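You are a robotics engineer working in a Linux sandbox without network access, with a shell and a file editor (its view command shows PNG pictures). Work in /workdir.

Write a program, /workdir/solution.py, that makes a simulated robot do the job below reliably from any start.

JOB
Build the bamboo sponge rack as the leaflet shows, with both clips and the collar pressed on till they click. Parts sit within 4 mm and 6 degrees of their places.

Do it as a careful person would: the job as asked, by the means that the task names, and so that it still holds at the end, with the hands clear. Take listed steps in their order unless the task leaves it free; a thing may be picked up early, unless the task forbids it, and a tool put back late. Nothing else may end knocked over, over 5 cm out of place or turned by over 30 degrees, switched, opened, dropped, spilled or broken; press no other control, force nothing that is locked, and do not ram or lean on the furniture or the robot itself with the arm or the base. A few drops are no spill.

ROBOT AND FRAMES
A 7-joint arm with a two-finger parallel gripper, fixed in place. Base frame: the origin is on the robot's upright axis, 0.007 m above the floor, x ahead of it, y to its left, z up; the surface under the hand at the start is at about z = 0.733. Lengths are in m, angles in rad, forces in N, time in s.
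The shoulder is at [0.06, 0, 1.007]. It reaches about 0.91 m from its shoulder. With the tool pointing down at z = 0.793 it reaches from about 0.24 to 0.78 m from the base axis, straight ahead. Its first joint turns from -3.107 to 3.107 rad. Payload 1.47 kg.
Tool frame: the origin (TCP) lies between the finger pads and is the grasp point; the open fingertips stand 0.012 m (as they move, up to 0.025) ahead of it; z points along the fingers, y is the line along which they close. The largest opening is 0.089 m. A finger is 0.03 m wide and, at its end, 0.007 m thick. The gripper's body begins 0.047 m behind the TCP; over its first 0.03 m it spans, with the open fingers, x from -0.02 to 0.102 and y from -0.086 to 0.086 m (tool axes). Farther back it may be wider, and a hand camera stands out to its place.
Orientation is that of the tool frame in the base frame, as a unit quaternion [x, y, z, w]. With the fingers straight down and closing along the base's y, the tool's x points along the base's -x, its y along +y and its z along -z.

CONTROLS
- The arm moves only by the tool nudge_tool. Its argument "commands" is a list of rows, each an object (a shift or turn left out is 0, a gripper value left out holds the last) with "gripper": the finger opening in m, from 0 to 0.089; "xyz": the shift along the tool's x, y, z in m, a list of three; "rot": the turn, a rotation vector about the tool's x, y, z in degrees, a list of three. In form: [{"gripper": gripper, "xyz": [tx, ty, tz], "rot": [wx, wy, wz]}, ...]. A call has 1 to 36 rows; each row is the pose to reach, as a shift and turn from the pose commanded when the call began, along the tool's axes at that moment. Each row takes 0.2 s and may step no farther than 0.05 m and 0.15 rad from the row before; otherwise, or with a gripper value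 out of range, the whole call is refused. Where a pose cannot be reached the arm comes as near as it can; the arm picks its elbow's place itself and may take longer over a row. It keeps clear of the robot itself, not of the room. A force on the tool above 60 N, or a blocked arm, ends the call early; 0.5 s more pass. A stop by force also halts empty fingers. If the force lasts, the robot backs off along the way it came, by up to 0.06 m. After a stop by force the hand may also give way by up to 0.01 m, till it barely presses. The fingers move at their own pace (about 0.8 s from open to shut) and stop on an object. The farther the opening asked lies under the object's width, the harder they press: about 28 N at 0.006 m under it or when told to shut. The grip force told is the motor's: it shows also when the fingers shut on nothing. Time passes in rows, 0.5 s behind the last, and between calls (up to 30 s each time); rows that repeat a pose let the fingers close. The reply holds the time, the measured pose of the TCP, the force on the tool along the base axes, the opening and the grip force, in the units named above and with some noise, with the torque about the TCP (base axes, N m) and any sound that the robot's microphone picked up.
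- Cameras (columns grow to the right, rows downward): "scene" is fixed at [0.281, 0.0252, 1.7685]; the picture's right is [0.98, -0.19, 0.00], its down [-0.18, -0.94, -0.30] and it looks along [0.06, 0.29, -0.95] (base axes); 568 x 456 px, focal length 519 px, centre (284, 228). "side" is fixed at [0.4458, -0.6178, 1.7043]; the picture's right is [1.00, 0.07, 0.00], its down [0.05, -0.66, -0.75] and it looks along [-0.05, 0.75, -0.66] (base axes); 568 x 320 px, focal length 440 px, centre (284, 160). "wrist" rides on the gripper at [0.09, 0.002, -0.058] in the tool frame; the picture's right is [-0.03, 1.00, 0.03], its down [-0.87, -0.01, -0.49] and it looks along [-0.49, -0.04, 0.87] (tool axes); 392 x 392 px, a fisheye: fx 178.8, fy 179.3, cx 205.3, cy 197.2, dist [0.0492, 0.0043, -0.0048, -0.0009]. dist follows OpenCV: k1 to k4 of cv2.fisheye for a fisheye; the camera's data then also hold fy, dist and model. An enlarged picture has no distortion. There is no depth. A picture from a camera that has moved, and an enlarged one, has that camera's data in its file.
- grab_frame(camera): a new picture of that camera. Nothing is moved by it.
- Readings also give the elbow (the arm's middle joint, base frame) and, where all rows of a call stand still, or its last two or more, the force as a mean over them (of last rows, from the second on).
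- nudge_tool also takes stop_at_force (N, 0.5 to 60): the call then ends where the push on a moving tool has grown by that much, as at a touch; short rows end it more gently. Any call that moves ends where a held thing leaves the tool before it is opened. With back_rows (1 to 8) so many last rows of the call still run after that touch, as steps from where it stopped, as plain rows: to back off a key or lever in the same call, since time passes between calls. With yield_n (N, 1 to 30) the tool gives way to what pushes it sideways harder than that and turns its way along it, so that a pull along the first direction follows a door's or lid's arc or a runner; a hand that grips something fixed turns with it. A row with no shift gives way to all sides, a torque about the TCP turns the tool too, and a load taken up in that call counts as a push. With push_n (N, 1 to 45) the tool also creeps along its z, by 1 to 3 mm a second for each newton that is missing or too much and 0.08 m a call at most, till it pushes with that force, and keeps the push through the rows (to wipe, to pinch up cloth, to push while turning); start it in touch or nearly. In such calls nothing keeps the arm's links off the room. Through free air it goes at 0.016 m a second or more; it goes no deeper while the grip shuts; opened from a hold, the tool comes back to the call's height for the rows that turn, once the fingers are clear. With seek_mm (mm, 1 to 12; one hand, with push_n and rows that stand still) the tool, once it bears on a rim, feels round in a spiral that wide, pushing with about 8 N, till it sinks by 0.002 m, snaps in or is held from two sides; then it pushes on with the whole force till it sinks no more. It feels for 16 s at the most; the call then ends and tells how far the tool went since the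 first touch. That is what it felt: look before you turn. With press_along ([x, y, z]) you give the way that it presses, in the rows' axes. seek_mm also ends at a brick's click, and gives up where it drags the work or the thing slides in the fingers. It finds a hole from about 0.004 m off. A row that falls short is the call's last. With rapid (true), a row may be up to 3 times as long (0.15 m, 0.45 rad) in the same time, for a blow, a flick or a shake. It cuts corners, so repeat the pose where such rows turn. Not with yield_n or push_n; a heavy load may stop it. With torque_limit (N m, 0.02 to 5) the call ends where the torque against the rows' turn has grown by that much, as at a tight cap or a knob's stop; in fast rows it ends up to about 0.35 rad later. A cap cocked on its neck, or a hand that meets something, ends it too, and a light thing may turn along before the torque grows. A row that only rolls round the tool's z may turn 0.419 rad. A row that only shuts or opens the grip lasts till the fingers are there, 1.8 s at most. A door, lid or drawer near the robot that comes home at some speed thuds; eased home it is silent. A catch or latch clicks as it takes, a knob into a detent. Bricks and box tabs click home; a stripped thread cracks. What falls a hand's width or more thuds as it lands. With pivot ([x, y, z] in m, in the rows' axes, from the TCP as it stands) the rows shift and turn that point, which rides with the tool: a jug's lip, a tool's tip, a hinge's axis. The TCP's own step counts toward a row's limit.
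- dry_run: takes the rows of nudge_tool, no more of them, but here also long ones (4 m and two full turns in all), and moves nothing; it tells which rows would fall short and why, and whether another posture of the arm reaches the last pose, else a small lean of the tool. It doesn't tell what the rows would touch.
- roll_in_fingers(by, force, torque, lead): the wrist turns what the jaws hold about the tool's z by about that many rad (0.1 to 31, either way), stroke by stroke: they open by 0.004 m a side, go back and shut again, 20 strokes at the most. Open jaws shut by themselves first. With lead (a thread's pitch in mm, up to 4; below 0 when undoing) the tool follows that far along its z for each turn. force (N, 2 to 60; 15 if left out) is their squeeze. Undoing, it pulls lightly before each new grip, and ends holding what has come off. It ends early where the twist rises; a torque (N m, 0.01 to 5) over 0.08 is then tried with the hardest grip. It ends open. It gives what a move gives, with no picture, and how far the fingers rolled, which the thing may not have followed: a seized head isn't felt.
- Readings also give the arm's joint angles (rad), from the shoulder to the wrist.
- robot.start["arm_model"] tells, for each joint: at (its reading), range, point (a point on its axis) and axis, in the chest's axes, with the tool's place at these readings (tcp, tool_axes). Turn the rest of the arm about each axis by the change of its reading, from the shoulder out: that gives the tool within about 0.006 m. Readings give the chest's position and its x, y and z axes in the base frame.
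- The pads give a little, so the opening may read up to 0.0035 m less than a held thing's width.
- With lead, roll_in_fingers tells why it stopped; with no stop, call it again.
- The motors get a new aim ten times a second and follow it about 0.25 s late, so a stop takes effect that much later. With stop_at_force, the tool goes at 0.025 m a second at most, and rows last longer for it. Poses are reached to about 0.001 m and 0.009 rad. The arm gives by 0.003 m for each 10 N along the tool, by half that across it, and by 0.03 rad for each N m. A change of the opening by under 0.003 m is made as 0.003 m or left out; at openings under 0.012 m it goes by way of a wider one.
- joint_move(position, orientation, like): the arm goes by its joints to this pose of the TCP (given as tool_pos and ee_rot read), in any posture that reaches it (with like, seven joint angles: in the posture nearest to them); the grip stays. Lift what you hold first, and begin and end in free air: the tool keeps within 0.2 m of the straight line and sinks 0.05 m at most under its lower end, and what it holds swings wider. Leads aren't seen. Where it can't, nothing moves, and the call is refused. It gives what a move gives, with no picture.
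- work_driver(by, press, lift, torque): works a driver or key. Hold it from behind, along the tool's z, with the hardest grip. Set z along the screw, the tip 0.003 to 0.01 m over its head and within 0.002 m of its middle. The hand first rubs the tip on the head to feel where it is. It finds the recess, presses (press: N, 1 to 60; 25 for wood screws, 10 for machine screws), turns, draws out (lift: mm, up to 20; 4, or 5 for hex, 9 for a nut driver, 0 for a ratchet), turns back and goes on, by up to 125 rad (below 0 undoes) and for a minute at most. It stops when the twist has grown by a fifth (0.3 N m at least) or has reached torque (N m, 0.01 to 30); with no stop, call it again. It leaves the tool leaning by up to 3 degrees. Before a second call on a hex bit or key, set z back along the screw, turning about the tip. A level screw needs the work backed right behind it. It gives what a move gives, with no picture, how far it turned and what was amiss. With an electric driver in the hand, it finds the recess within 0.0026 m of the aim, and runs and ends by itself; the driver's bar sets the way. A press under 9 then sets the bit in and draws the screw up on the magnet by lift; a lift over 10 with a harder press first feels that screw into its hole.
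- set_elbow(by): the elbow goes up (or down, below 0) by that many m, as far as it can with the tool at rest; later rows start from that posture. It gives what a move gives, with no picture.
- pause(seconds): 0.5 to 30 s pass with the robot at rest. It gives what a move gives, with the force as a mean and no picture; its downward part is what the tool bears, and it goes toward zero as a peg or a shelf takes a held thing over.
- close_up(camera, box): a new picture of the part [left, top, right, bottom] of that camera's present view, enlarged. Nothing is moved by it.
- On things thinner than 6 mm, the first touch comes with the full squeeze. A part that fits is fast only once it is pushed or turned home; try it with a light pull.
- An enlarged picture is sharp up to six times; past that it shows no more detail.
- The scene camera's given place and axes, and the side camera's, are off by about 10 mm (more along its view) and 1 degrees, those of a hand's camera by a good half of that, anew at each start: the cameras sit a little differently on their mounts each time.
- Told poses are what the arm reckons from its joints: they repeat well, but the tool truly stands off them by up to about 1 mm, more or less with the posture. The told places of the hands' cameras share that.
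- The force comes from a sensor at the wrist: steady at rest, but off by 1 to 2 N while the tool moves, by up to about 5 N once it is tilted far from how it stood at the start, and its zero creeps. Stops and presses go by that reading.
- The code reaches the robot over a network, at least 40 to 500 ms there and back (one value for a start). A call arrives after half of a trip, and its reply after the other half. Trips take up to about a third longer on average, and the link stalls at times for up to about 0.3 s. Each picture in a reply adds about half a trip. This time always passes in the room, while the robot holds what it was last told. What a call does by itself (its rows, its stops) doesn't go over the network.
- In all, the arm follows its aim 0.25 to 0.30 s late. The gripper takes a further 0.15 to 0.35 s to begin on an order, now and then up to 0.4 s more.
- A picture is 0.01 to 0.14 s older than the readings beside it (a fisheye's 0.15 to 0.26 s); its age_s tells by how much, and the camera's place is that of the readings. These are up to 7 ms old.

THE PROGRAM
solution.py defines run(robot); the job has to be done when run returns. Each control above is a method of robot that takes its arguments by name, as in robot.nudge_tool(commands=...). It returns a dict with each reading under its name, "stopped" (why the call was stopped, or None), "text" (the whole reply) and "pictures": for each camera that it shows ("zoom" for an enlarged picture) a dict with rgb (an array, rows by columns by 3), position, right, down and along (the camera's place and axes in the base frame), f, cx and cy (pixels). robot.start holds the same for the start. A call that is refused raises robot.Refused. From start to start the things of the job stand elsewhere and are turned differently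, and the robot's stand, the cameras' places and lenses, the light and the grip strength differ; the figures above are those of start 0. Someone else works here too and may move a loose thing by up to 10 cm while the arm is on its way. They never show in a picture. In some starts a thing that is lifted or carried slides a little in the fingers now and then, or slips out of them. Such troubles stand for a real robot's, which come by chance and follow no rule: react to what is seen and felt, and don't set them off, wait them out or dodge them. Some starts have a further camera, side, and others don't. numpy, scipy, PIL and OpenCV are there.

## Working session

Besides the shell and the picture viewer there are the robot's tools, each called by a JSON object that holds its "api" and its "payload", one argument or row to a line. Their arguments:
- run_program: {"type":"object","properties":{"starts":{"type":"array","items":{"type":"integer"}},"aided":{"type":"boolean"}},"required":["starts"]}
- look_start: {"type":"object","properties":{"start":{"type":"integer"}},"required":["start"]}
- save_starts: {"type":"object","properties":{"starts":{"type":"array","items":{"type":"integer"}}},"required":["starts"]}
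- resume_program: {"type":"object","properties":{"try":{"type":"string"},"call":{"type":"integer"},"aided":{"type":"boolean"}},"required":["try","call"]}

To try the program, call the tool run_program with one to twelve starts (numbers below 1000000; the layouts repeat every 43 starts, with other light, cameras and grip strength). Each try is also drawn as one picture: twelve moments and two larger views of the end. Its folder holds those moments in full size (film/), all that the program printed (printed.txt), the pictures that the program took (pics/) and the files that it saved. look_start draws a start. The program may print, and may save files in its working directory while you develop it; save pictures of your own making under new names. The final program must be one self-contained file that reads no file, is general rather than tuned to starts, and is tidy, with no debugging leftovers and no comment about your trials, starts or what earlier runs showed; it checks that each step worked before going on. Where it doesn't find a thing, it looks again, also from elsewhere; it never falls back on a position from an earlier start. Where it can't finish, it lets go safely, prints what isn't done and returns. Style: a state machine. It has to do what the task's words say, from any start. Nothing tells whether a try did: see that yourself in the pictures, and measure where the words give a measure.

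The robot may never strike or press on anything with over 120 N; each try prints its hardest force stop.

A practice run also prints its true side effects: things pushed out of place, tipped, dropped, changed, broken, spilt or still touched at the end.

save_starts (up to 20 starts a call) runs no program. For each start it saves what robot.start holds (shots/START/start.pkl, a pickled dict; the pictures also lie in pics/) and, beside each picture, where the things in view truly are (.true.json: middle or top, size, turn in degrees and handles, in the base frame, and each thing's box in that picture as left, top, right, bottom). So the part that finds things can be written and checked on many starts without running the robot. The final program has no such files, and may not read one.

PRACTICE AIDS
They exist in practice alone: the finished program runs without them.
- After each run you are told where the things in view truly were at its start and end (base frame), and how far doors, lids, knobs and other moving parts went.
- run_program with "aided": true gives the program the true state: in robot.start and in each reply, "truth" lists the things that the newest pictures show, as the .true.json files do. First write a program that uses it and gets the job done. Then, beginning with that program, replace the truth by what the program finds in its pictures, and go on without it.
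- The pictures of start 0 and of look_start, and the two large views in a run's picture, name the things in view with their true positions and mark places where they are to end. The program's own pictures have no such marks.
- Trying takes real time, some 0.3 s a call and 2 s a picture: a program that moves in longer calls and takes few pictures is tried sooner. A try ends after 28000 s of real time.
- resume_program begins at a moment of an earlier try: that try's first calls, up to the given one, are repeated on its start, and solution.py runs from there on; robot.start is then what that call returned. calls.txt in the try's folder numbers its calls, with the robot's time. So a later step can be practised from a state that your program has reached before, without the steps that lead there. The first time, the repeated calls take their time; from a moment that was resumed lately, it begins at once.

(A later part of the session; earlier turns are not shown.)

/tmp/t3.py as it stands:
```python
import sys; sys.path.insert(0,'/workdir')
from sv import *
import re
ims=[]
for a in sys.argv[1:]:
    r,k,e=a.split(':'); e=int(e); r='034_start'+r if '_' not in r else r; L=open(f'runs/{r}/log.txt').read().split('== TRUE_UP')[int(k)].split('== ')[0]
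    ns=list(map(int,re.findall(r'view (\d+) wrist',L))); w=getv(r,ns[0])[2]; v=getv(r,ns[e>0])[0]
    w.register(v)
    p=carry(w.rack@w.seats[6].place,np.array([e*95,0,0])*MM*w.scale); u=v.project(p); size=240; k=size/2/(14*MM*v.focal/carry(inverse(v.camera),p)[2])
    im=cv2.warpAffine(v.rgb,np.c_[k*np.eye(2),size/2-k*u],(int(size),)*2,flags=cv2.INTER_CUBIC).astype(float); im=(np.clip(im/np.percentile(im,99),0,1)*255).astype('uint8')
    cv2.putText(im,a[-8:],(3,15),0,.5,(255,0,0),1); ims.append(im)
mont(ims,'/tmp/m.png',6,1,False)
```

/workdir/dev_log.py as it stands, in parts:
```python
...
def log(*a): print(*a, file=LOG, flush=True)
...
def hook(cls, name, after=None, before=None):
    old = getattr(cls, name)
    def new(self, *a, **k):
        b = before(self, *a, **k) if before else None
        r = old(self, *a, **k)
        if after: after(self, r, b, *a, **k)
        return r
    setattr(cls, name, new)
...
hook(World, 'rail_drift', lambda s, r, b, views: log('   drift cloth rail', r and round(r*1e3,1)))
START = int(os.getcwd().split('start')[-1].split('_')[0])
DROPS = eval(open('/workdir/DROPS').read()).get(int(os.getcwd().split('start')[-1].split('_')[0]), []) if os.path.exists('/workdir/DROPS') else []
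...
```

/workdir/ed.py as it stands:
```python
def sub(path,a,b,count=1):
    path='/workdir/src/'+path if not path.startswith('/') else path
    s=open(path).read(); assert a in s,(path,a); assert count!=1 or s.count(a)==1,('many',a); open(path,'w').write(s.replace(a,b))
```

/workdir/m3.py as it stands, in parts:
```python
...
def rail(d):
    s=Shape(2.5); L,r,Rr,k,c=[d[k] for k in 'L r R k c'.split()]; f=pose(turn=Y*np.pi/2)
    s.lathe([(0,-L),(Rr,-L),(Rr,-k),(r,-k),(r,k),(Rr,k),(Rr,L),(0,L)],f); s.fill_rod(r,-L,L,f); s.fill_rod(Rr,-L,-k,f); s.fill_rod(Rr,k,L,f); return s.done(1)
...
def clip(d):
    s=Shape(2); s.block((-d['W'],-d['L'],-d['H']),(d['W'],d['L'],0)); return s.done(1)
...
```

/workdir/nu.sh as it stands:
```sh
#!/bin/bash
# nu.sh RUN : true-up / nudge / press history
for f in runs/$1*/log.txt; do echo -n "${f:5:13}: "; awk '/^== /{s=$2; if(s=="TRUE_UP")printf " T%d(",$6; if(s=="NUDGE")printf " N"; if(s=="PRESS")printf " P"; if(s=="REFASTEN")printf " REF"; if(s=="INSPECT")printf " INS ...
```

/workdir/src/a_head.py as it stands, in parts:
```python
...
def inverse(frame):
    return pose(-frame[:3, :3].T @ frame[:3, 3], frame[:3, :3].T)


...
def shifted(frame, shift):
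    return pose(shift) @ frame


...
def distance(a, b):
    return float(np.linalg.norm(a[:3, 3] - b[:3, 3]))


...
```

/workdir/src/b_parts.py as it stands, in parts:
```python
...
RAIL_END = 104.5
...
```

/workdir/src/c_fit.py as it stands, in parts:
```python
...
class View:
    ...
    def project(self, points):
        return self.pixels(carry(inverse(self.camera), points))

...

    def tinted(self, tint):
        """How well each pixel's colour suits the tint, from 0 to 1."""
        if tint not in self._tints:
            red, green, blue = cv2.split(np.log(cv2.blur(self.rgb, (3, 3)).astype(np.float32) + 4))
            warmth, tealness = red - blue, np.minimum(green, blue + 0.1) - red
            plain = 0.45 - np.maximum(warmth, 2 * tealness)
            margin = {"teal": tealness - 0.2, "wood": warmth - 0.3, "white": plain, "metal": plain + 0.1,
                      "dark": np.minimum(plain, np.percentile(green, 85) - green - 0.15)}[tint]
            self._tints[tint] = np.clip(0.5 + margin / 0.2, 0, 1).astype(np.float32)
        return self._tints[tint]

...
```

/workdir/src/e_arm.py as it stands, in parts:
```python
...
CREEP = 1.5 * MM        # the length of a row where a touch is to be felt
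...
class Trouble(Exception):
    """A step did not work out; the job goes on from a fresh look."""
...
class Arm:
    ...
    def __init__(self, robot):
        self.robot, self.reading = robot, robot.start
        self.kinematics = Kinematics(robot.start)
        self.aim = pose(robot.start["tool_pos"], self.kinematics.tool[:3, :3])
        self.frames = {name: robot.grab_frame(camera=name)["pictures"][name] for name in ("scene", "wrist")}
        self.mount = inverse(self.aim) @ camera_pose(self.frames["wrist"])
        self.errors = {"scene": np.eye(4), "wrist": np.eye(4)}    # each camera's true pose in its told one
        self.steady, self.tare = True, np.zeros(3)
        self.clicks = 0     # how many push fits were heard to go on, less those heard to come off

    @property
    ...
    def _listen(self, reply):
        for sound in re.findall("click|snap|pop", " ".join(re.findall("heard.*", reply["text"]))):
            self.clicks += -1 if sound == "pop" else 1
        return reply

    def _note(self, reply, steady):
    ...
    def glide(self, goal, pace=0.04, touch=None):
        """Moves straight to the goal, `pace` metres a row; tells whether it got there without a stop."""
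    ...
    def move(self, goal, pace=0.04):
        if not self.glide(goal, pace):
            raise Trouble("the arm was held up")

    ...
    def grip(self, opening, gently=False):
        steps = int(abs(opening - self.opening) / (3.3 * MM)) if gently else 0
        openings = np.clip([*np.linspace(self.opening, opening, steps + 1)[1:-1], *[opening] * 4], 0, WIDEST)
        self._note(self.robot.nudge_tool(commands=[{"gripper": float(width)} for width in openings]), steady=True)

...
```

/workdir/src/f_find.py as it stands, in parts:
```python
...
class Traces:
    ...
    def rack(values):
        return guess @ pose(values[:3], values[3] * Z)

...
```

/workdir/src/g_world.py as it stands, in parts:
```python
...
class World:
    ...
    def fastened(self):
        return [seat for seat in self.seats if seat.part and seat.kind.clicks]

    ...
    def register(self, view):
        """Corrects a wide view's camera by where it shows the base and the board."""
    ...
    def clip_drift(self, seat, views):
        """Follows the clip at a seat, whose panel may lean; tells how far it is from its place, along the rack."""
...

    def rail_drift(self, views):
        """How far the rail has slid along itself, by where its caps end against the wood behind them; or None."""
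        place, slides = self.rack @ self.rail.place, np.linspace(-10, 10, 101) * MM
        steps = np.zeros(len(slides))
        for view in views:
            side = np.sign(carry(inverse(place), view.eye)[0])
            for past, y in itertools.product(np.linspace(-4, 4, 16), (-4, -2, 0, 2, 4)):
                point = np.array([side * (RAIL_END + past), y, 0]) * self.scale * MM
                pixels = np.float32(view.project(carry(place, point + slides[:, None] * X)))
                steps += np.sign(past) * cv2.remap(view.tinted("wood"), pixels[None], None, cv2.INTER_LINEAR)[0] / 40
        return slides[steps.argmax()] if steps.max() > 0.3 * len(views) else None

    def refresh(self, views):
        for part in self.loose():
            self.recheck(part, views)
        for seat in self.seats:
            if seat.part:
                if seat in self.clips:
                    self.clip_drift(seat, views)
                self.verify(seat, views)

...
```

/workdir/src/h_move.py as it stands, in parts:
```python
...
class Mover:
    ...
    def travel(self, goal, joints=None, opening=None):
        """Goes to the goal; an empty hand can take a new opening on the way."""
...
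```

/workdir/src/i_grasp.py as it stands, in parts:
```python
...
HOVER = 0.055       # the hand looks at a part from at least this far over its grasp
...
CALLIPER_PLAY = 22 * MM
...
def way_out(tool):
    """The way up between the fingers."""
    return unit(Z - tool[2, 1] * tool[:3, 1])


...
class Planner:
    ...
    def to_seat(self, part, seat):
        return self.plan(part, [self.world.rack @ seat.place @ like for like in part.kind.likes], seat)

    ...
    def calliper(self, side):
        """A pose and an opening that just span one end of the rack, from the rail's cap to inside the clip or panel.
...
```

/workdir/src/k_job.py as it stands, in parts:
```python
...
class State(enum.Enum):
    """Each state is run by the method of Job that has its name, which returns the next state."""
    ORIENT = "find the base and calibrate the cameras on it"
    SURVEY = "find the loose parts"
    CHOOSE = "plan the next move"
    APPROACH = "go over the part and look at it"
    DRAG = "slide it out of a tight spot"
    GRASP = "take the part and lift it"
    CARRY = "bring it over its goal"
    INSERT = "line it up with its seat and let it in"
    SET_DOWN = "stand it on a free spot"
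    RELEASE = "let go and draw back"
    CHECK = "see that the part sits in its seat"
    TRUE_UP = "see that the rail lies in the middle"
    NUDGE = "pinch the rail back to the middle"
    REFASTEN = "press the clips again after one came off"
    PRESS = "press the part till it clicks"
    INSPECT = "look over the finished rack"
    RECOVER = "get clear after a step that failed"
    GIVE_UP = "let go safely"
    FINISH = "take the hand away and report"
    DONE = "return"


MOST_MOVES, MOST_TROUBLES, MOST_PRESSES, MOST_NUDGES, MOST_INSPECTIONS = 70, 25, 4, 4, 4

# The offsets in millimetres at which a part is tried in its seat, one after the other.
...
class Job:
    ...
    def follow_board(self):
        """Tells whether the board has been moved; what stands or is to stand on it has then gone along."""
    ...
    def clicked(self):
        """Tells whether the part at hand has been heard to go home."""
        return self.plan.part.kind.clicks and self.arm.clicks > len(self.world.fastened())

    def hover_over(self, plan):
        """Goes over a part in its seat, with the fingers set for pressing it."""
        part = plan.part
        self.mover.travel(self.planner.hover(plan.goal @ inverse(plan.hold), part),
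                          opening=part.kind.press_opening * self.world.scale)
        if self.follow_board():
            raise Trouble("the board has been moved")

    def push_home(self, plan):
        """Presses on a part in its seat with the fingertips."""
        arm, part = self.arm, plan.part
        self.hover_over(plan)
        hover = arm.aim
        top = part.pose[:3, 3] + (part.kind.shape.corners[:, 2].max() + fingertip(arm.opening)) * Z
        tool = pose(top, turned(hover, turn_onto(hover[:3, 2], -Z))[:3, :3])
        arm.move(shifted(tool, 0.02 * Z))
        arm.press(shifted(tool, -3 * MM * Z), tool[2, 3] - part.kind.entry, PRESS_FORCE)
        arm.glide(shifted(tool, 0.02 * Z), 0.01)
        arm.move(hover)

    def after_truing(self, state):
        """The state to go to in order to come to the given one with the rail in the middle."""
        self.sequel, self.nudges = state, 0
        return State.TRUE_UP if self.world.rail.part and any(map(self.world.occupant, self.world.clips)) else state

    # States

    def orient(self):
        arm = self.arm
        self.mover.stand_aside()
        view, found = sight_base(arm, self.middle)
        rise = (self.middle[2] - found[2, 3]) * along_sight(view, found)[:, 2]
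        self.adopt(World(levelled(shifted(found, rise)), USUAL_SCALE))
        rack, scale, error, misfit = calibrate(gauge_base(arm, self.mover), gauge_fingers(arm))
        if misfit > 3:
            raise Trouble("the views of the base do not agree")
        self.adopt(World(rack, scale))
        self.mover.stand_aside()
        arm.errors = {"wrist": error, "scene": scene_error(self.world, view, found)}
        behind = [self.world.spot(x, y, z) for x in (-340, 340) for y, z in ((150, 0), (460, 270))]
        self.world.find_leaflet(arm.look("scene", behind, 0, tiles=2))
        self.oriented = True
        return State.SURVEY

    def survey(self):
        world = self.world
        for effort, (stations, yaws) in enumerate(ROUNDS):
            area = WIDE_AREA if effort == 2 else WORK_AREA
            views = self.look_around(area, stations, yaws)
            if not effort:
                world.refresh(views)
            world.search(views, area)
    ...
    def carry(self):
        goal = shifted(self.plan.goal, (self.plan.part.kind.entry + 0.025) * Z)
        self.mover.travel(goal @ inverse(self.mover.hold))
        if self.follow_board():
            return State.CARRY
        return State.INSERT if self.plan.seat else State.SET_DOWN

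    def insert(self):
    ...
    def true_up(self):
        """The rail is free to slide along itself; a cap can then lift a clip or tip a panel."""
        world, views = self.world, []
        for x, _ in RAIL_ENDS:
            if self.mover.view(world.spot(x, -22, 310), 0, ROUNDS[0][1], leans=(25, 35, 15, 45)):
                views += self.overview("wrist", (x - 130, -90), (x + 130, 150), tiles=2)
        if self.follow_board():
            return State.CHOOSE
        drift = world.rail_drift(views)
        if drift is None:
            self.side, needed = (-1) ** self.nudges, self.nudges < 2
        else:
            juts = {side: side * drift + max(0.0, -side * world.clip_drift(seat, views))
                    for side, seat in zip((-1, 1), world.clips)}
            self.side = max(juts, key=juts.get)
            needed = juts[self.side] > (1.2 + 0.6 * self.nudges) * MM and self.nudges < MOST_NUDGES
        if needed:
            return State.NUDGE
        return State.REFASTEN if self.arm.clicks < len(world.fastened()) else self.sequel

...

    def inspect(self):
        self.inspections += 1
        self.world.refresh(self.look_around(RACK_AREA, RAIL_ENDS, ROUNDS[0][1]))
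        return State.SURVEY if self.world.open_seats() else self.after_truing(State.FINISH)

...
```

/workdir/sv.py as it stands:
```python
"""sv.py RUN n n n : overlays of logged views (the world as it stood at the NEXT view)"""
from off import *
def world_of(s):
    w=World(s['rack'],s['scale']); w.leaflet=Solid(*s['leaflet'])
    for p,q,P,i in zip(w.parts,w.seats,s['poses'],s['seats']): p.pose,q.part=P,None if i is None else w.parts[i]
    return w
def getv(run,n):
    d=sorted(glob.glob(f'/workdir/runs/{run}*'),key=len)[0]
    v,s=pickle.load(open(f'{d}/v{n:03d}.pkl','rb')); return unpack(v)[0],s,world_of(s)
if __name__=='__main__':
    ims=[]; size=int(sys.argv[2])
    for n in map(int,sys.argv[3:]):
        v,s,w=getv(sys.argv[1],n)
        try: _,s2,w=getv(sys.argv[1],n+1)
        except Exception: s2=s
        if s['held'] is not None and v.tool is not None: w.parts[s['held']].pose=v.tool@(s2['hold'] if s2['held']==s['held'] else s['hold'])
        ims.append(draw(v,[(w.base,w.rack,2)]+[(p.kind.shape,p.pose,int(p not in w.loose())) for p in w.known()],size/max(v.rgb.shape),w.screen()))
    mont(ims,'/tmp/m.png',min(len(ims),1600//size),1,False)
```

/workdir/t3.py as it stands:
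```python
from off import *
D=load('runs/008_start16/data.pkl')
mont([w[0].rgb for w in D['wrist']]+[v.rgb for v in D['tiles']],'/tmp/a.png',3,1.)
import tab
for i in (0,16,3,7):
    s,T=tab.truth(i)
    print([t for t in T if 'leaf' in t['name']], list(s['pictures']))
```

View /tmp/m.png

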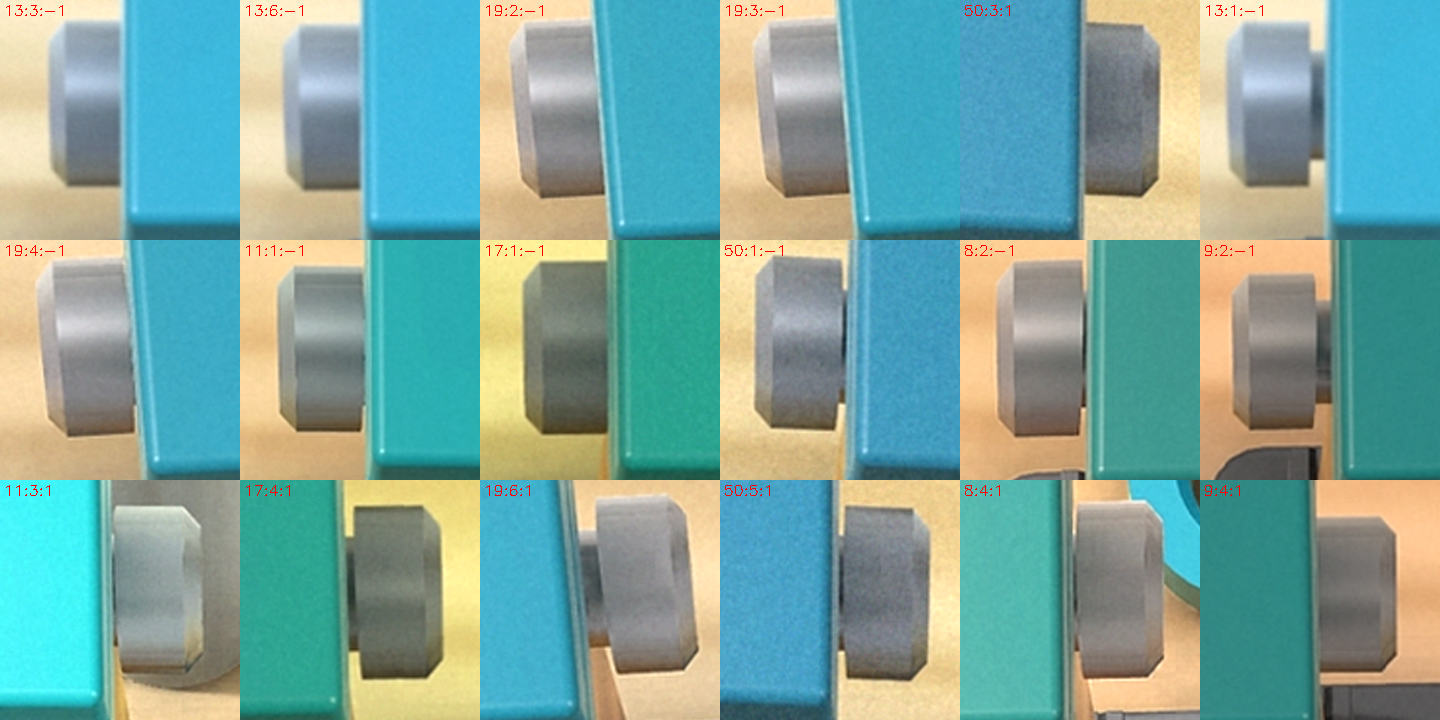

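```bash
cd /workdir && cat > /tmp/t4.py <<'E'
import sys; sys.path.insert(0,'/workdir')
from sv import *
import re
def prof(w,v,e,z):
    place=w.rack@w.seats[6].place; xs=np.arange(80,122,.1)
    P=np.array([[(e*x,y,z) for x in xs] for y in (-4,-2,0,2,4)])*w.scale*MM
    px=np.float32(v.project(carry(place,P.reshape(-1,3)))).reshape(5,-1,2)
    return xs,np.log(cv2.remap(v.rgb.astype('float32'),px,None,cv2.INTER_LINEAR).mean(0)+4)
def step(xs,f,lo,hi,n=30):
    s=np.convolve(f,np.r_[np.ones(n),0,-np.ones(n)]/n,'same'); s[(xs<lo)|(xs>hi)]=-9; return xs[s.argmax()],s.max()
for r in sys.argv[1:]:
    T=open(f'runs/{r}/log.txt').read(); out=[]
    for blk in T.split('== ')[1:]:
        nm=blk.split()[0]; snd=''.join('+'+x for x in re.findall('heard: (\w+)',blk))
        if nm=='NUDGE':
            x=float(re.findall(r'at \[ *(\S+)',blk)[-1]); out.append('N'+'LR'[x>-40]+snd)
        if nm in('PRESS','REFASTEN'): out.append(nm[0]+snd)
        if nm!='TRUE_UP': continue
        ns=list(map(int,re.findall(r'view (\d+) wrist',blk))); w=getv(r,ns[0])[2]; o=[]
        for n,e in zip(ns,(-1,1)):
            v=getv(r,n)[0]; w.register(v); xs,c=prof(w,v,e,0); wm=c[:,0]-c[:,2]
            end,s=step(xs,np.clip((wm-np.median(wm[-50:])+.25)/.2+.5,0,1),96,115)
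            xs,c=prof(w,v,e,8); tl=np.minimum(c[:,1],c[:,2]+.1)-c[:,0]; ed,s2=step(xs,-np.clip(tl,0,.8),86,103,15)
            o.append((f'{end-ed-10:.1f}' if s2>.25 else '_')+('' if s>.5 else '?')+f'@{e*(end-105):.1f}')
        out.append('('+' '.join(o)+')')
    print(r[-7:],' '.join(out))
E
python3 /tmp/t4.py 034_start13 034_start19 034_start9 034_start50 & python3 /tmp/t4.py 034_start17 034_start8 034_start11; wait
```

```text
start17 (0.4@1.0 _@3.8) P+snap (-1.2@6.3 _@6.5) NR (2.1@-0.5 _@3.7) (1.9@-0.4 1.6@-0.3) P+snap (1.9@-0.2 1.2@-0.3) (1.6@-0.2 1.1@-0.0) (1.7@-0.2 1.2@-0.0) P+snap (1.6@-0.3 1.1@-0.1) (1.7@-0.3 1.1@-0.1)
_start8 (-1.3@2.1 _?@-8.9) NR (0.8@0.0 _?@-8.9) P+snap (1.2@-0.3 _?@-8.9) (1.0@-0.1 -7.4?@-8.9) P+snap (1.6@-0.4 -7.5?@-8.9) (1.5@-0.5 -7.4?@-8.9) (1.3@-0.3 -7.5?@-8.9) P+snap (1.4@-0.4 1.3@-0.1) (1.3@-0.3 1.2@-0.1)
start11 (0.7@0.0 _@8.7) P+snap (1.3@-0.6 _@8.8) (1.3@-0.5 10.3@8.9) P+snap (1.4@-0.3 10.2@8.9) (1.2@-0.3 10.4@9.2) (1.2@-0.3 1.0@-0.1) P+snap (1.2@-0.4 1.3@-0.1) (1.2@-0.4 1.2@-0.2)
start13 (2.2@-1.4 _@-1.3) NR (2.2@-1.4 _@-1.4) NL (-1.0@1.4 _@1.4) P+snap+pop (-4.4@4.2 _@4.2) NR (-0.5@-0.4 _@-0.2) NL (-0.4@0.7 _@0.8) P+snap+pop (-1.5@2.1 _@2.1) NR (0.5@-0.1 _@-0.0) NL (-0.3@0.4 _@0.5) P+snap+pop (-3.9@4.9 _@4.9) NR (0.6@0.1 _@0.1) NL (-1.0@1.2 _@1.3) P+snap+pop (-2.3@2.8 _@3.0) NR (-0.1@0.6 _@0.6) NL (-0.8@0.9 _@1.0) R+snap+pop (-4.1@4.3 _@4.3) (-3.8@4.4 5.5@4.4) NR (0.6@0.1 0.8@0.2) NL (0.1@0.6 1.6@0.8) P+snap (-0.0@0.7 1.8@0.7) NR (0.4@0.0 1.2@0.2) NL (-0.0@0.4 1.6@0.7) (0.2@0.5 1.6@0.5) NR (0.4@-0.1 1.2@0.1) NL (-0.1@0.4 1.5@0.6) (-0.0@0.3 1.6@0.5) NR (0.2@0.0 1.1@-0.0) NL (-0.3@0.6 2.0@0.7) P+snap (-0.1@0.5 2.0@0.7) NR (0.5@-0.2 1.1@-0.1) NL (-1.1@1.2 2.0@1.3) (-0.8@1.1 1.8@1.4) NR (0.1@0.1 1.0@0.3) NL (-0.5@0.5 1.5@0.6)
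start19 (3.0@-1.7 _?@-8.9) NL (-0.1@0.2 _?@-8.9) P+snap+pop (-0.0@0.7 _?@-8.9) P+snap+pop (0.7@1.1 _?@-8.9) P+snap (0.5@0.7 _?@-8.9) (0.5@0.8 3.3@0.6) P+snap (0.5@0.6 2.7@0.4) (0.4@0.6 2.6@0.4) (0.5@0.6 2.7@0.4) P+snap (0.5@0.5 2.6@0.5) (0.4@0.5 2.6@0.6)
_start9 (-0.2@1.9 _@2.1) NR (2.2@-0.8 _@-0.6) P+snap (2.1@-0.8 _@-0.7) (2.2@-0.8 -0.1@-0.7) P+snap (2.8@-3.0 0.2@-2.9) NL+pop+snap (2.5@-2.9 0.8@-2.8) NL+pop (1.2@0.1 1.0@0.3) R+snap+pop (6.6@-5.0 -3.4@-4.7) NL (0.9@0.3 1.1@0.6) (0.9@0.3 1.2@0.5) (0.7@0.3 1.3@0.5) P+snap (0.7@0.3 1.4@0.6) (1.0@0.3 1.3@0.6)
start50 (1.0@-0.4 _@-0.2) P+snap (1.7@-0.4 _@-0.3) (1.3@-0.6 -0.9@-0.6) P+snap+pop (2.5@-1.7 -1.4@-1.7) NL (1.2@0.4 1.4@0.7) P+snap (0.5@0.4 1.1@0.5) (1.1@0.3 1.1@0.5) (0.7@0.3 1.2@0.6) P+snap (1.0@0.4 1.3@0.5) (0.7@0.3 1.3@0.5)/tmp/t4.py:14: SyntaxWarning: invalid escape sequence '\w'
  nm=blk.split()[0]; snd=''.join('+'+x for x in re.findall('heard: (\w+)',blk))
/tmp/t4.py:14: SyntaxWarning: invalid escape sequence '\w'
  nm=blk.split()[0]; snd=''.join('+'+x for x in re.findall('heard: (\w+)',blk))
```

```bash
cd /workdir && grep -n "RAIL_END\|\.presses\|def fastened\|def occupant" src/*.py | cut -c1-170; grep -n "class Part" -A 14 src/*.py | cut -d- -f3-; grep -n "def fastened" -B8 -A 3 src/g_world.py; sed -n 1,45p src/c_fit.py; grep -n "^def carry" -A 4 src/a_head.py; sed -n 1,14p src/g_world.py
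```

```text
src/b_parts.py:10:RAIL_END = 104.5
src/b_parts.py:93:    half = [(6, 96), (8.9, 96), (8.9, RAIL_END), (0, RAIL_END)]
src/b_parts.py:95:    for radius, low, high in ((6, -96, 96), (8.9, -RAIL_END, -96), (8.9, 96, RAIL_END)):
src/b_parts.py:231:        self.presses = self.failures = 0
src/g_world.py:54:    def fastened(self):
src/g_world.py:57:    def occupant(self, seat):
src/g_world.py:325:                point = np.array([side * (RAIL_END + past), y, 0]) * self.scale * MM
src/i_grasp.py:227:        outer, inner = carry(place, np.array([(RAIL_END, 0, 3), edge]) * (side, 1, 1) * world.scale * MM)
src/k_job.py:36:RAIL_ENDS = [(np.mean(SLOTS) + side * RAIL_END, 0) for side in (-1, 1)]
src/k_job.py:354:        if part.kind.clicks and not self.clicked() and part.presses < MOST_PRESSES:
src/k_job.py:364:        for x, _ in RAIL_ENDS:
src/k_job.py:407:            self.plan.part.presses += 1
src/k_job.py:415:        self.world.refresh(self.look_around(RACK_AREA, RAIL_ENDS, ROUNDS[0][1]))
src/b_parts.py:226:class Part:
    """One part, and where it was last seen; its pose is None while it is lost."""

    def __init__(self, kind):
        self.kind, self.pose = kind, None
        self.presses = self.failures = 0

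    @property
    def solid(self):
        return self.kind.shape.solid.at(self.pose)


@dataclass(eq=False)
class Seat:
    """A part's place in the rack's frame. It rests on the parts of other seats, or else on the base."""
46-        return self.known([*but, *[seat.part for seat in self.seats]])
47-
48-    def lost(self, kind):
49-        return [part for part in self.parts if part.kind is kind and part.pose is None]
50-
51-    def open_seats(self):
52-        return [seat for seat in self.seats if seat.part is None]
53-
54:    def fastened(self):
55-        return [seat for seat in self.seats if seat.part and seat.kind.clicks]
56-
57-    def occupant(self, seat):
# ----------------------------------------------------------------------------------- edge fitting

def camera_pose(picture):
    axes = np.array([picture["right"], picture["down"], picture["along"]]).T
    return pose(picture["position"], Rotation.from_matrix(axes).as_matrix())


class View:
    """An undistorted picture, its camera and its colour gradients."""

    def __init__(self, picture, camera, blind=NOTHING, tool=None):
        self.camera, self.blind, self.tool = camera, blind, tool
        self.rgb = np.ascontiguousarray(picture["rgb"])
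        self.focal = float(picture["f"])
        self.centre = np.array([picture["cx"], picture["cy"]]) - 0.5
        tones = np.log(self.rgb + np.float32(0.25 * self.rgb.mean() + 1), dtype=np.float32)
        tones = cv2.GaussianBlur(tones, (0, 0), 0.8)
        self.slopes = [cv2.Sobel(tones, -1, 1 - k, k, scale=1 / 8) for k in (0, 1)]
        self.faint = 0.003 + 1.5 * float(np.median(np.linalg.norm(self.slopes[0][::3, ::3], axis=2)))
        self._tints = {}

    @property
    def eye(self):
        return self.camera[:3, 3]

    def behind(self, solid):
        """The same view, with what the solid hides left out."""
        view = copy.copy(self)
        view.blind = Solid.union([self.blind, solid])
        return view

    def pixels(self, in_camera):
        return in_camera[..., :2] / np.maximum(in_camera[..., 2:], 1e-4) * self.focal + self.centre

    def project(self, points):
        return self.pixels(carry(inverse(self.camera), points))

    def holds(self, pixels, margin=3):
        return ((pixels > margin) & (pixels < np.array(self.rgb.shape[1::-1]) - 1 - margin)).all(-1)

    def tones(self, points):
        """The logarithm of the brightness at which some points show."""
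        colours = cv2.remap(self.rgb, np.float32(self.project(points))[None], None, cv2.INTER_LINEAR)[0]
        return np.log(colours.sum(1) + 10.0)

42:def carry(frame, points):
43-    return np.asarray(points) @ frame[:3, :3].T + frame[:3, 3]
44-
45-
46-def shifted(frame, shift):
# -------------------------------------------------------------------------------------- the world

Area = namedtuple("Area", "low high")
Area.__doc__ = "Two corners of a part of the table, in the rack's millimetres."
WORK_AREA = Area((-500, -190), (440, 230))
WIDE_AREA = Area((-650, -330), (620, 330))
RACK_AREA = Area((-200, -130), (200, 130))
BOARD_TURNS = np.arange(-30, 30, 0.5)
GRAIN = 1.6 * MM
SURE, LIKELY = 0.57, 0.42       # a find that ends the search; one that will do if none is better

Find = namedtuple("Find", "pose sure count")
Find.__doc__ = "A part's fitted pose, how sure that is from 0 to 1, and how many edge points were in view."
SURENESS = operator.attrgetter("sure")
```

```bash
cd /workdir && cp -r src /tmp/src_034 && cat > /tmp/e1.py <<'E'
from ed import sub
import re
sub('b_parts.py','RAIL_END = 104.5','CAP, RAIL_END = 95, 105     # where a cap of the rail begins and ends')
sub('b_parts.py','half = [(6, 96), (8.9, 96), (8.9, RAIL_END), (0, RAIL_END)]','half = [(6, CAP), (8.9, CAP), (8.9, RAIL_END - 2), (7, RAIL_END), (0, RAIL_END)]')
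sub('b_parts.py','((6, -96, 96), (8.9, -RAIL_END, -96), (8.9, 96, RAIL_END))','((6, -CAP, CAP), (8.9, -RAIL_END, -CAP), (8.9, CAP, RAIL_END))')
sub('b_parts.py','''        self.presses = self.failures = 0
''','''        self.presses = self.failures = 0
        self.held_at = 0    # how many pops had been heard when it last stayed on after a press
''')
sub('c_fit.py','''    def tinted(self, tint):''','''    def warmth(self):
        """How much redder than blue each pixel is, as a logarithm."""
        red, _, blue = cv2.split(np.log(cv2.blur(self.rgb, (3, 3)).astype(np.float32) + 4))
        return red - blue

    def tinted(self, tint):''')
s=open('src/g_world.py').read()
a=s.index('    def rail_drift('); b=s.index('    def refresh(')
s=s[:a]+'''    def _rail_side(self, view):
        return np.sign(carry(inverse(self.rack @ self.rail.place), view.eye)[0])

    def _along_rail(self, view, picture, x, length, z=0):
        """A picture's mean over a stretch of the rail's end under the camera, for each of the slides."""
        stretch = self._rail_side(view) * np.linspace(x, x + length, 8)
        patch = np.array(list(itertools.product(stretch, (-4, -2, 0, 2, 4), [z]))) * self.scale * MM
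        pixels = view.project(carry(self.rack @ self.rail.place, patch[:, None] + SLIDES[:, None] * X))
        return cv2.remap(picture, np.float32(pixels), None, cv2.INTER_LINEAR).mean(0)

    def _steps(self, view, low, high, x, length, z=0):
        """How clearly the warmth steps outward from low to high over the rail's own, for each of the slides."""
        warmth = view.warmth()
        metal = np.median(self._along_rail(view, warmth, 55, 5))
        rise = np.clip((warmth - metal - low) / (high - low), 0, 1).astype(np.float32)
        return self._along_rail(view, rise, x, length, z) - self._along_rail(view, rise, x, -length, z)

    def rail_drift(self, views):
        """How far the rail has slid along itself, by where its caps end against the wood behind them; or None."""
        steps = sum((self._steps(view, 0.15, 0.35, RAIL_END, 4).clip(0) for view in views), 0 * SLIDES)
        return SLIDES[steps.argmax()] if steps.max() > 0.3 * len(views) else None

    def cap_gap(self, side, drift, views):
        """The gap between the cap and the clip at one end of the rail; none, unless it is seen."""
        for view in views:
            steps = self._steps(view, -0.6, -0.1, CAP - 1, 1.5, 8)
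            if drift is not None and self._rail_side(view) == side and steps.max() > 0.4:
                return side * (drift - SLIDES[steps.argmax()]) + MM
        return 0.0

'''+s[b:]
s=s.replace('GRAIN = 1.6 * MM\n','SLIDES = np.linspace(-10, 10, 201) * MM\nGRAIN = 1.6 * MM\n')
open('src/g_world.py','w').write(s)
E
PYTHONPATH=. python3 /tmp/e1.py && sed -n 5,12p src/b_parts.py && cat > /tmp/t5.py <<'E'
import sys; sys.path.insert(0,'/workdir')
from sv import *
import re
for r in sys.argv[1:]:
    T=open(f'runs/{r}/log.txt').read(); out=[]
    for blk in T.split('== ')[1:]:
        nm=blk.split()[0]; snd=''.join('+'+x for x in re.findall(r'heard: (\w+)',blk))
        if nm=='NUDGE':
            x=float(re.findall(r'at \[ *(\S+)',blk)[-1]); out.append('N'+'LR'[x>-40]+snd)
        if nm in('PRESS','REFASTEN'): out.append(nm[0]+snd)
        if nm!='TRUE_UP' or len(out)>26: continue
        ns=list(map(int,re.findall(r'view (\d+) wrist',blk))); w=getv(r,ns[0])[2]; V=[getv(r,n)[0] for n in ns]
        for v in V: w.register(v)
        d=w.rail_drift(V)
        out.append('(None)' if d is None else f'({w.cap_gap(-1,d,V)*1e3:.1f} r{d*1e3:.1f} {w.cap_gap(1,d,V)*1e3:.1f})')
    print(r[-7:],' '.join(out[:28]))
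E
python3 /tmp/t5.py 034_start13 034_start19 034_start9  & python3 /tmp/t5.py 034_start17 034_start8 034_start11 034_start50; wait
```

```text
SLOTS = (-127.7, 42.3)
RINGS = ((112.4, 43.0), (112.4, -43.0))
PLATE, BOARD = 14.0, 12.0
NOTCHES = (18.0, -10.0, -38.0, -66.0)
FORK = 58.9
CAP, RAIL_END = 95, 105     # where a cap of the rail begins and ends
CLIP_DEPTH = 8.0

start17 (-0.3 r0.9 0.0) P+snap (-1.2 r6.2 0.0) NR (2.0 r-0.5 0.0) (1.8 r-0.3 1.5) P+snap (2.1 r-0.3 1.1) (1.4 r-0.1 0.9) (1.5 r-0.1 1.0) P+snap (1.4 r-0.2 1.0) (1.5 r-0.2 1.0)
_start8 (-1.1 r1.9 0.0) NR (1.0 r-0.1 0.0) P+snap (1.2 r-0.3 0.0) (1.1 r-0.2 1.1) P+snap (1.7 r-0.4 0.9) (1.6 r-0.5 0.8) (1.4 r-0.3 1.0) P+snap (1.4 r-0.3 1.0) (1.3 r-0.2 1.0)
start11 (0.5 r-0.1 0.0) P+snap (1.1 r-0.6 0.0) (0.9 r-0.4 0.7) P+snap (1.2 r-0.4 0.4) (1.4 r-0.6 0.3) (0.8 r-0.2 0.4) P+snap (1.0 r-0.4 0.7) (0.8 r-0.3 0.8)
start50 (0.7 r-0.2 0.0) P+snap (0.8 r-0.3 0.0) (0.9 r-0.5 -0.8) P+snap+pop (2.4 r-1.5 -1.3) NL (0.4 r0.5 1.1) P+snap (0.2 r0.5 1.1) (0.4 r0.4 0.9) (0.3 r0.4 0.9) P+snap (0.6 r0.4 1.1) (0.5 r0.4 1.0)
start13 (1.9 r-1.2 0.0) NR (2.0 r-1.3 0.0) NL (-1.0 r1.3 0.0) P+snap+pop (-4.2 r3.9 0.0) NR (-0.7 r-0.2 0.0) NL (-0.5 r0.7 0.0) P+snap+pop (-1.4 r1.9 0.0) NR (0.4 r-0.1 0.0) NL (-0.3 r0.3 0.0) P+snap+pop (-3.7 r4.6 0.0) NR (0.5 r0.1 0.0) NL (-1.1 r1.2 0.0) P+snap+pop (-2.2 r2.6 0.0) NR (-0.2 r0.6 0.0) NL
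start19 (2.6 r-1.6 0.0) NL (0.3 r-0.4 0.0) P+snap+pop (0.5 r0.0 0.0) P+snap+pop (1.0 r0.4 0.0) P+snap (0.8 r0.1 0.0) (0.4 r0.6 2.0) P+snap (0.3 r0.5 1.5) (0.3 r0.4 1.3) (0.4 r0.4 1.5) P+snap (0.2 r0.5 1.5) (0.1 r0.5 1.7)
_start9 (-0.5 r1.9 0.0) NR (2.1 r-0.7 0.0) P+snap (1.9 r-0.7 0.0) (1.9 r-0.7 -0.2) P+snap (2.6 r-2.8 -0.0) NL+pop+snap (2.3 r-2.7 0.4) NL+pop (0.8 r0.2 0.1) R+snap+pop (6.0 r-4.5 -3.4) NL (0.6 r0.4 0.8) (0.7 r0.4 1.0) (0.6 r0.3 1.0) P+snap (0.7 r0.3 1.0) (0.8 r0.3 0.9)
```

```bash
cd /workdir && cat > /tmp/e2.py <<'E'
from ed import sub
sub('e_arm.py','''        self.clicks = 0     # how many push fits were heard to go on, less those heard to come off
''','''        self.pops = 0       # how many push fits were heard to come off
        self.clicks = 0     # how many were heard to go on, less those
''')
sub('e_arm.py','''            self.clicks += -1 if sound == "pop" else 1
''','''            self.clicks += -1 if sound == "pop" else 1
            self.pops += sound == "pop"
''')
sub('k_job.py','''    REFASTEN = "press the clips again after one came off"
''','''    MAKE_ROOM = "pinch the rail's far end, to get its cap from under the clip"
    REFASTEN = "press a part again that may have come off"
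''')
sub('k_job.py','''MOST_MOVES, MOST_TROUBLES, MOST_PRESSES, MOST_NUDGES, MOST_INSPECTIONS = 70, 25, 4, 4, 4
''','''MOST_MOVES, MOST_TROUBLES, MOST_PRESSES, MOST_POPS, MOST_NUDGES, MOST_INSPECTIONS = 70, 25, 4, 8, 4, 4
''')
sub('k_job.py','''        arm, part = self.arm, plan.part
        self.hover_over(plan)
        hover = arm.aim
''','''        arm, part = self.arm, plan.part
        part.presses += 1
        self.hover_over(plan)
        hover, pops = arm.aim, arm.pops
''')
sub('k_job.py','''        arm.move(hover)

''','''        arm.move(hover)
        if arm.pops == pops:
            part.held_at = pops

    def may_press(self, part):
        return part.presses < MOST_PRESSES + min(self.arm.pops, MOST_POPS)

    def suspect(self):
        """The filled seat to press again after a pop. A part that is still fast bears that without a sound."""
        seats = self.world.fastened()
        doubtful = [seat for seat in seats if seat.part.held_at < self.arm.pops and self.may_press(seat.part)]
        return min(doubtful, key=lambda seat: seat.part.held_at) if doubtful and self.arm.clicks < len(seats) else None

    def side_to_press(self):
        """The end of the rail whose clip is about to be pressed, or 0."""
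        seat = self.suspect() or (self.plan.seat if self.sequel is State.PRESS else None)
        return dict(zip(self.world.clips, (-1, 1))).get(seat, 0)

    def pinch(self, side, tighter=0.0):
        """Closes the fingers like a calliper on one end of the rack, which slides the rail's cap in."""
        arm = self.arm
        tool, span = self.planner.calliper(side)
        if span:
            hover = shifted(tool, HOVER * way_out(tool))
            self.mover.travel(hover, opening=span + CALLIPER_PLAY)
            if self.follow_board():
                raise Trouble("the board has been moved")
            if arm.glide(tool, 2 * CREEP, touch=6) or distance(arm.aim, tool) < 2 * MM:
                arm.grip(span - tighter, gently=True)
                arm.grip(span + CALLIPER_PLAY)
            arm.glide(hover, 0.01)

''')
s=open('src/k_job.py').read()
a=s.index('        drift = world.rail_drift(views)'); b=s.index('    def inspect(')
s=s[:a]+'''        drift, near = world.rail_drift(views), self.side_to_press()
        if drift is None:
            self.side, needed = (-1) ** self.nudges, self.nudges < 2
        else:
            juts = {side: side * drift + max(0.0, -side * world.clip_drift(seat, views))
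                    for side, seat in zip((-1, 1), world.clips)}
            self.side = max(juts, key=juts.get)
            allowed = max(1.2 + 0.6 * self.nudges, 2.5 * abs(near)) * MM
            needed = juts[self.side] > allowed and self.nudges < MOST_NUDGES
        if needed:
            return State.NUDGE
        if near and world.cap_gap(near, drift, views) < (0.7 + 0.5 * self.arm.pops) * MM:
            return State.MAKE_ROOM
        if self.suspect():
            return State.REFASTEN
        if self.arm.clicks < len(world.fastened()):
            print("Not sure: a clip or the collar is in its place, but was not heard to stay on.")
            self.arm.clicks = len(world.fastened())
        return self.sequel

    def nudge(self):
        self.nudges += 1
        self.pinch(self.side)
        return State.TRUE_UP

    def make_room(self):
        near = self.side_to_press()
        self.pinch(-near, 0.3 * MM * min(self.arm.pops, 3))
        if self.side_to_press() != near:
            return self.after_truing(self.sequel)
        return State.REFASTEN if self.suspect() else self.sequel

    def refasten(self):
        seat = self.suspect()
        plan = self.planner.to_seat(seat.part, seat)
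        if plan:
            self.push_home(plan)
        else:
            seat.part.held_at = self.arm.pops
        return self.after_truing(self.sequel)

    def press(self):
        if self.clicked():
            self.hover_over(self.plan)
        else:
            self.push_home(self.plan)
        return State.CHECK

'''+s[b:]
open('src/k_job.py','w').write(s)
sub('/workdir/dev_log.py',"START = int(","hook(World, 'cap_gap', lambda s, r, b, side, *a: log('   capgap', side, round(r*1e3,1)))\nSTART = int(")
sub('/workdir/nu.sh','if(s=="PRESS")','if(s=="MAKE_ROOM")printf " ROOM"; if(s=="PRESS")')
sub('/workdir/nu.sh','/heard: snap/','/capgap/{printf "g%s",$NF} /heard: snap/')
E
PYTHONPATH=. python3 /tmp/e2.py; sed -n 1,216p src/i_grasp.py
```

```text
# ----------------------------------------------------------------------------------------- grasps

HOVER = 0.055       # the hand looks at a part from at least this far over its grasp
STEEPEST = np.radians(62)
FAR = 0.69          # from the shoulder; a little beyond this the hand cannot point straight down
AWKWARD = 8         # the cost of a move that is better made in two
SHALLOW_BITES = (8 * MM, 3.5 * MM, 1 * MM)
PLAYS = (16 * MM, 10 * MM, 6 * MM)      # how much wider than a part the fingers open; they let go by the least
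CALLIPER_PLAY = 22 * MM

Pick = namedtuple("Pick", "cost tool hold width")
Plan = namedtuple("Plan", "cost part grasp hold width opening goal seat", defaults=[None] * 7)
Plan.__doc__ = "A move: grasp is the tool's pose on the lying part, hold the part's pose in the shut fingers."
COST = operator.attrgetter("cost")


def way_out(tool):
    """The way up between the fingers."""
    return unit(Z - tool[2, 1] * tool[:3, 1])


def lean_of(tools):
    return np.arccos(np.clip(-tools[..., 2, 2], -1, 1))


class Planner:
    """Chooses grasps that leave the hand room both where a part lies and where it is to go."""

    def __init__(self, arm, world):
        self.arm, self.world = arm, world
        self.hand = functools.cache(functools.partial(hand_solid, mount=arm.mount))
        self.column = Solid([pose(arm.kinematics.shoulder - 0.2 * Z)], [(0.12, 0.12, 0.32)])

    def hover(self, tool, part):
        """The pose over a grasp in which the fingers are clear of the part."""
        for rise in np.arange(HOVER, 0.26, 0.02):
            if self.hand(0.0).at(shifted(tool, rise * way_out(tool))).gap(part.solid) > 0.015:
                break
        return shifted(tool, rise * way_out(tool))

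    def _picks(self, part):
        """The tool's poses for taking the part, each as deep as the floor allows.

        Far out the hand may also cant toward the robot; the squeeze then squares the part in the fingers.
        """
        kind, inward = part.kind, (self.arm.kinematics.shoulder - part.pose[:3, 3]) * (1, 1, 0)
        cants = (0, 0.07, 0.15) if np.linalg.norm(inward) > FAR and kind.spin is None else (0,)
        for pinch, side, degrees, cant in itertools.product(kind.pinches, (1, -1), range(-60, 61, 15), cants):
            across, lean = side * part.pose[:3, :3] @ pinch.axis, np.radians(degrees)
            up = unit(Z - across[2] * across)
            along = np.sin(lean) * np.cross(across, up) - np.cos(lean) * up
            if -along[2] < np.cos(STEEPEST):
                continue
            point = carry(part.pose, pinch.point)
            canted = turned(np.eye(4), cant * np.sign(inward @ across) * np.cross(up, across), point)
            tool = canted @ pose(point + (kind.bite - fingertip(pinch.width)) * along,
                                 np.array([np.cross(across, along), across, along]).T)
            least = max(0.0, MM - self.hand(pinch.width).at(tool).gap(self.world.slabs)) / up[2]
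            blind = unit(part.pose[:3, :3] @ (pinch.point * (1, 1, 0))) @ tool[:3, 0] > 0.3
            full = kind.bite * np.cos(lean) + 0.015 * abs(np.sin(lean))
            for depth in [full - least] + [depth for depth in SHALLOW_BITES if depth < full - least - 1.5 * MM]:
                if depth > 0:
                    weak = (full - depth) / 0.01 + 3 * np.exp(-depth / 0.002)
                    cost = pinch.cost + 2 * lean_of(tool) ** 2 + weak + 2 * blind + 8 * cant ** 0.5
                    raised = shifted(tool, (full - depth) * up)
                    yield Pick(cost, raised, inverse(raised) @ canted @ part.pose, pinch.width)

    def _postures(self, tools, rise):
        """Postures for the poses, and their room there and `rise` above."""
        joints, room = self.arm.kinematics.solve(tools)
        return joints, np.minimum(room, self.arm.kinematics.follow(shifted(tools, rise * Z), joints, 6)[1])

    def _crowding(self, tool, joints, width, clutter, plays=PLAYS):
        """The cost of what stands near the hand on its way to a pose, and the best opening for that way."""
        limbs = limb_solid(self.arm.kinematics.forward(joints[None])[2][0])
        if limbs.gap(clutter) < 0.01 or self.hand(width).at(tool).gap(self.column) < 0:
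            return np.inf, width
        options = []
        for rank, play in enumerate(plays):
            hand = self.hand(width + play)
            way = Solid.union([hand.at(shifted(tool, rise * way_out(tool))) for rise in (0, 0.03, 0.06, 0.09, 0.12)])
            gap = way.gap(clutter, 0.007)
            clear = gap > MM and hand.at(tool).gap(self.world.slabs) > 0
            options.append((0.6 * rank + 3 * (1 - gap / 0.007) ** 2 if clear else np.inf, width + play))
            if options[-1][0] < 0.6 * (rank + 1):
                break
        return min(options)

    def plan(self, part, goals, seat=None):
        """The best way to bring the part to one of the goals, or None. After a failure it tries other grasps."""
        kind, clutter = part.kind, self.world.clutter(but=[part])
        picks = list(self._picks(part))
        if not picks or not goals:
            return None
        pick_tools = np.array([pick.tool for pick in picks])
        pick_joints, pick_room = self._postures(pick_tools, HOVER)
        tools = np.array(goals) @ np.linalg.inv([[pick.hold] for pick in picks])
        costs = np.array([[pick.cost] for pick in picks]) + (12 if kind.clicks else 4) * lean_of(tools) ** 2
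        costs += np.random.default_rng(part.failures).uniform(0, 3 * part.failures, (len(picks), 1))
        costs[(lean_of(tools) > STEEPEST) | (pick_room < JOINT_ROOM)[:, None]] = np.inf

        @functools.cache
        def at_pick(number):
            _, tool, _, width = picks[number]
            shut = self.hand(width).at(tool).gap(clutter, 0.005)
            if shut < 0 or self.hand(width + 4 * MM).at(tool).gap(part.solid, 0.004) < 0.8 * MM:
                return np.inf, width
            cost, opening = self._crowding(tool, pick_joints[number], width, clutter)
            return cost + 3 * (1 - shut / 0.005) ** 2, opening

        best = Plan(np.inf)
        order = np.argsort(costs, axis=None)[:np.isfinite(costs).sum()]
        while len(order) and costs.flat[order[0]] < best.cost:
            batch, order = np.unravel_index(order[:60], costs.shape), order[60:]
            for i, j, joints, room in zip(*batch, *self._postures(tools[batch], HOVER)):
                cost = costs[i, j] + 0.1 * np.abs(joints - pick_joints[i]).max()
                cost += abs(joints[2]) + abs(pick_joints[i, 2]) + 3 * max(0, 0.3 - min(room, pick_room[i]))
                if room > JOINT_ROOM and cost < best.cost and cost + at_pick(i)[0] < best.cost:
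                    crowding, _ = self._crowding(tools[i, j], joints, picks[i].width, clutter, PLAYS[-1:])
                    plan = Plan(cost + at_pick(i)[0] + crowding, part, inverse(part.pose) @ pick_tools[i],
                                picks[i].hold, picks[i].width, at_pick(i)[1], goals[j], seat)
                    best = min(best, plan, key=COST)
        return best if best.part else None

    def to_seat(self, part, seat):
        return self.plan(part, [self.world.rack @ seat.place @ like for like in part.kind.likes], seat)

    def free_places(self, part, turns, height=0):
        """Poses on or over bare spots of the board in easy reach, with the part turned from upright as given."""
        world, shape = self.world, part.kind.shape
        clutter = Solid.union([world.clutter(but=[part]), world.site])
        spots = [world.spot(x, y, height) for x in range(-360, 361, 30) for y in range(-120, 141, 20)]

        def merit(spot):
            room = Solid([pose(spot)], [(MM, MM, 0.2)]).gap(clutter, 0.07)
            return room - 0.2 * abs(np.linalg.norm((spot - self.arm.kinematics.shoulder)[:2]) - 0.48)

        places, footing = [], np.clip(1.2 * shape.corners, -0.065, 0.065)
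        for spot in sorted(spots, key=merit, reverse=True):
            if len(places) < 40 and all(np.linalg.norm((place[:3, 3] - spot)[:2]) > 0.05 for place in places):
                for attitude in itertools.chain(*[yawed(turn, range(0, 360, 30)) for turn in turns]):
                    place = shifted(attitude, spot - carry(attitude, shape.corners)[:, 2].min() * Z)
                    on_board = np.abs(world.floor(carry(place, footing)) - world.level).max() < MM
                    if on_board and shape.solid.at(place).gap(clutter) > 0.008:
                        places.append(place)
        return places

    def to_regrasp(self, part, seat):
        """A way to set the part down so that a second grasp can seat it, or None."""
        for turns in ([0 * X], part.kind.halfway):
            places = self.free_places(part, turns)
            for _ in range(5):
                plan = self.plan(part, places)
                if plan is None:
                    break
                with self.world.imagined():
                    part.pose = self.world.laid(part.kind, plan.goal)
                    if self.to_seat(part, seat):
                        return plan
                places = [place for place in places if place is not plan.goal]
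        return None

    def to_aside(self, part):
        """A way to set the part down elsewhere, upright if that can be and on the stands if it must, or None."""
        up = part.pose[2, :3] * (np.abs(part.pose[2, :3]) == np.abs(part.pose[2, :3]).max())
        for height in (0, 26):
            places = self.free_places(part, [0 * X, turn_onto(up + 1e-6 * X, Z)], height)
            if plan := self.plan(part, [place for place in places if distance(place, part.pose) > 0.08]):
                return plan
        return None

    def _fingertip_on(self, part, way):
        """A pose of the shut hand on top of the part, with room to move by `way`; or None."""
        top = np.append(part.pose[:2, 3], part.solid.corners()[:, 2].max())
        x, y, _ = self.arm.kinematics.shoulder - top
        clutter = self.world.clutter(but=[part])
        for yaw, cant in [*itertools.product(range(0, 360, 45), [0]), (-90, -0.25), (90, 0.25), (-90, -0.5), (90, 0.5)]:
            tip = pose(top, pointing_down(np.arctan2(y, x) + np.radians(yaw))) @ pose(turn=cant * X)
            tool = shifted(tip @ pose(-fingertip(0) * Z), 7 * MM * abs(cant) * Z)
            ends = np.array([tool, shifted(tool, way)])
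            if all(room > JOINT_ROOM and self._crowding(end, joints, 0.0, clutter, [0.0])[0] < np.inf
                   for end, joints, room in zip(ends, *self._postures(ends, HOVER))):
                return tool
        return None

    def to_drag(self, part):
        """A way to slide a low part, under the fingertips, to where the fingers can get round it; or None."""
        world, heights = self.world, part.solid.corners()[:, 2]
        steps = [slab for slab in world.slabs if slab.corners()[:, 2].max() > heights.min() + 4 * MM]
        walls = Solid.union([world.clutter(but=[part]), *steps])

        def gap(way):
            return part.solid.at(pose(way)).gap(walls, 0.03)

        ways = [length * turn[:3, 0] for length in (0.02, 0.04, 0.07) for turn in turns_about(Z, range(0, 360, 20))]
        ways = [way for way in ways if min(gap(share * way) for share in (0.25, 0.5, 0.75, 1)) > 0]
        for way in sorted(ways, key=lambda way: -gap(way))[:8] if np.ptp(heights) < 0.025 else ():
            with world.imagined():
                part.pose = goal = shifted(part.pose, way)
                free = self.to_aside(part)
            tool = self._fingertip_on(part, way) if free else None
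            if tool is not None:
                return Plan(0.0, part, inverse(part.pose) @ tool, inverse(tool) @ part.pose, 0.0, 0.0, goal)
        return None

    def to_free(self, parts):
        """A way to bring one of the parts out into the open, or None."""
        return next(filter(None, itertools.chain(map(self.to_aside, parts), map(self.to_drag, parts))), None)

    def to_fill(self, seat, parts):
        """The best next move toward filling the seat with one of the parts, or None."""
        for way in (self.to_seat, self.to_regrasp):
            plans = [plan for part in parts if part.kind is seat.kind and (plan := way(part, seat))]
            if plans:
                return min(plans, key=lambda plan: plan.cost + 10 * distance(plan.part.pose, plan.goal))
        return None
```

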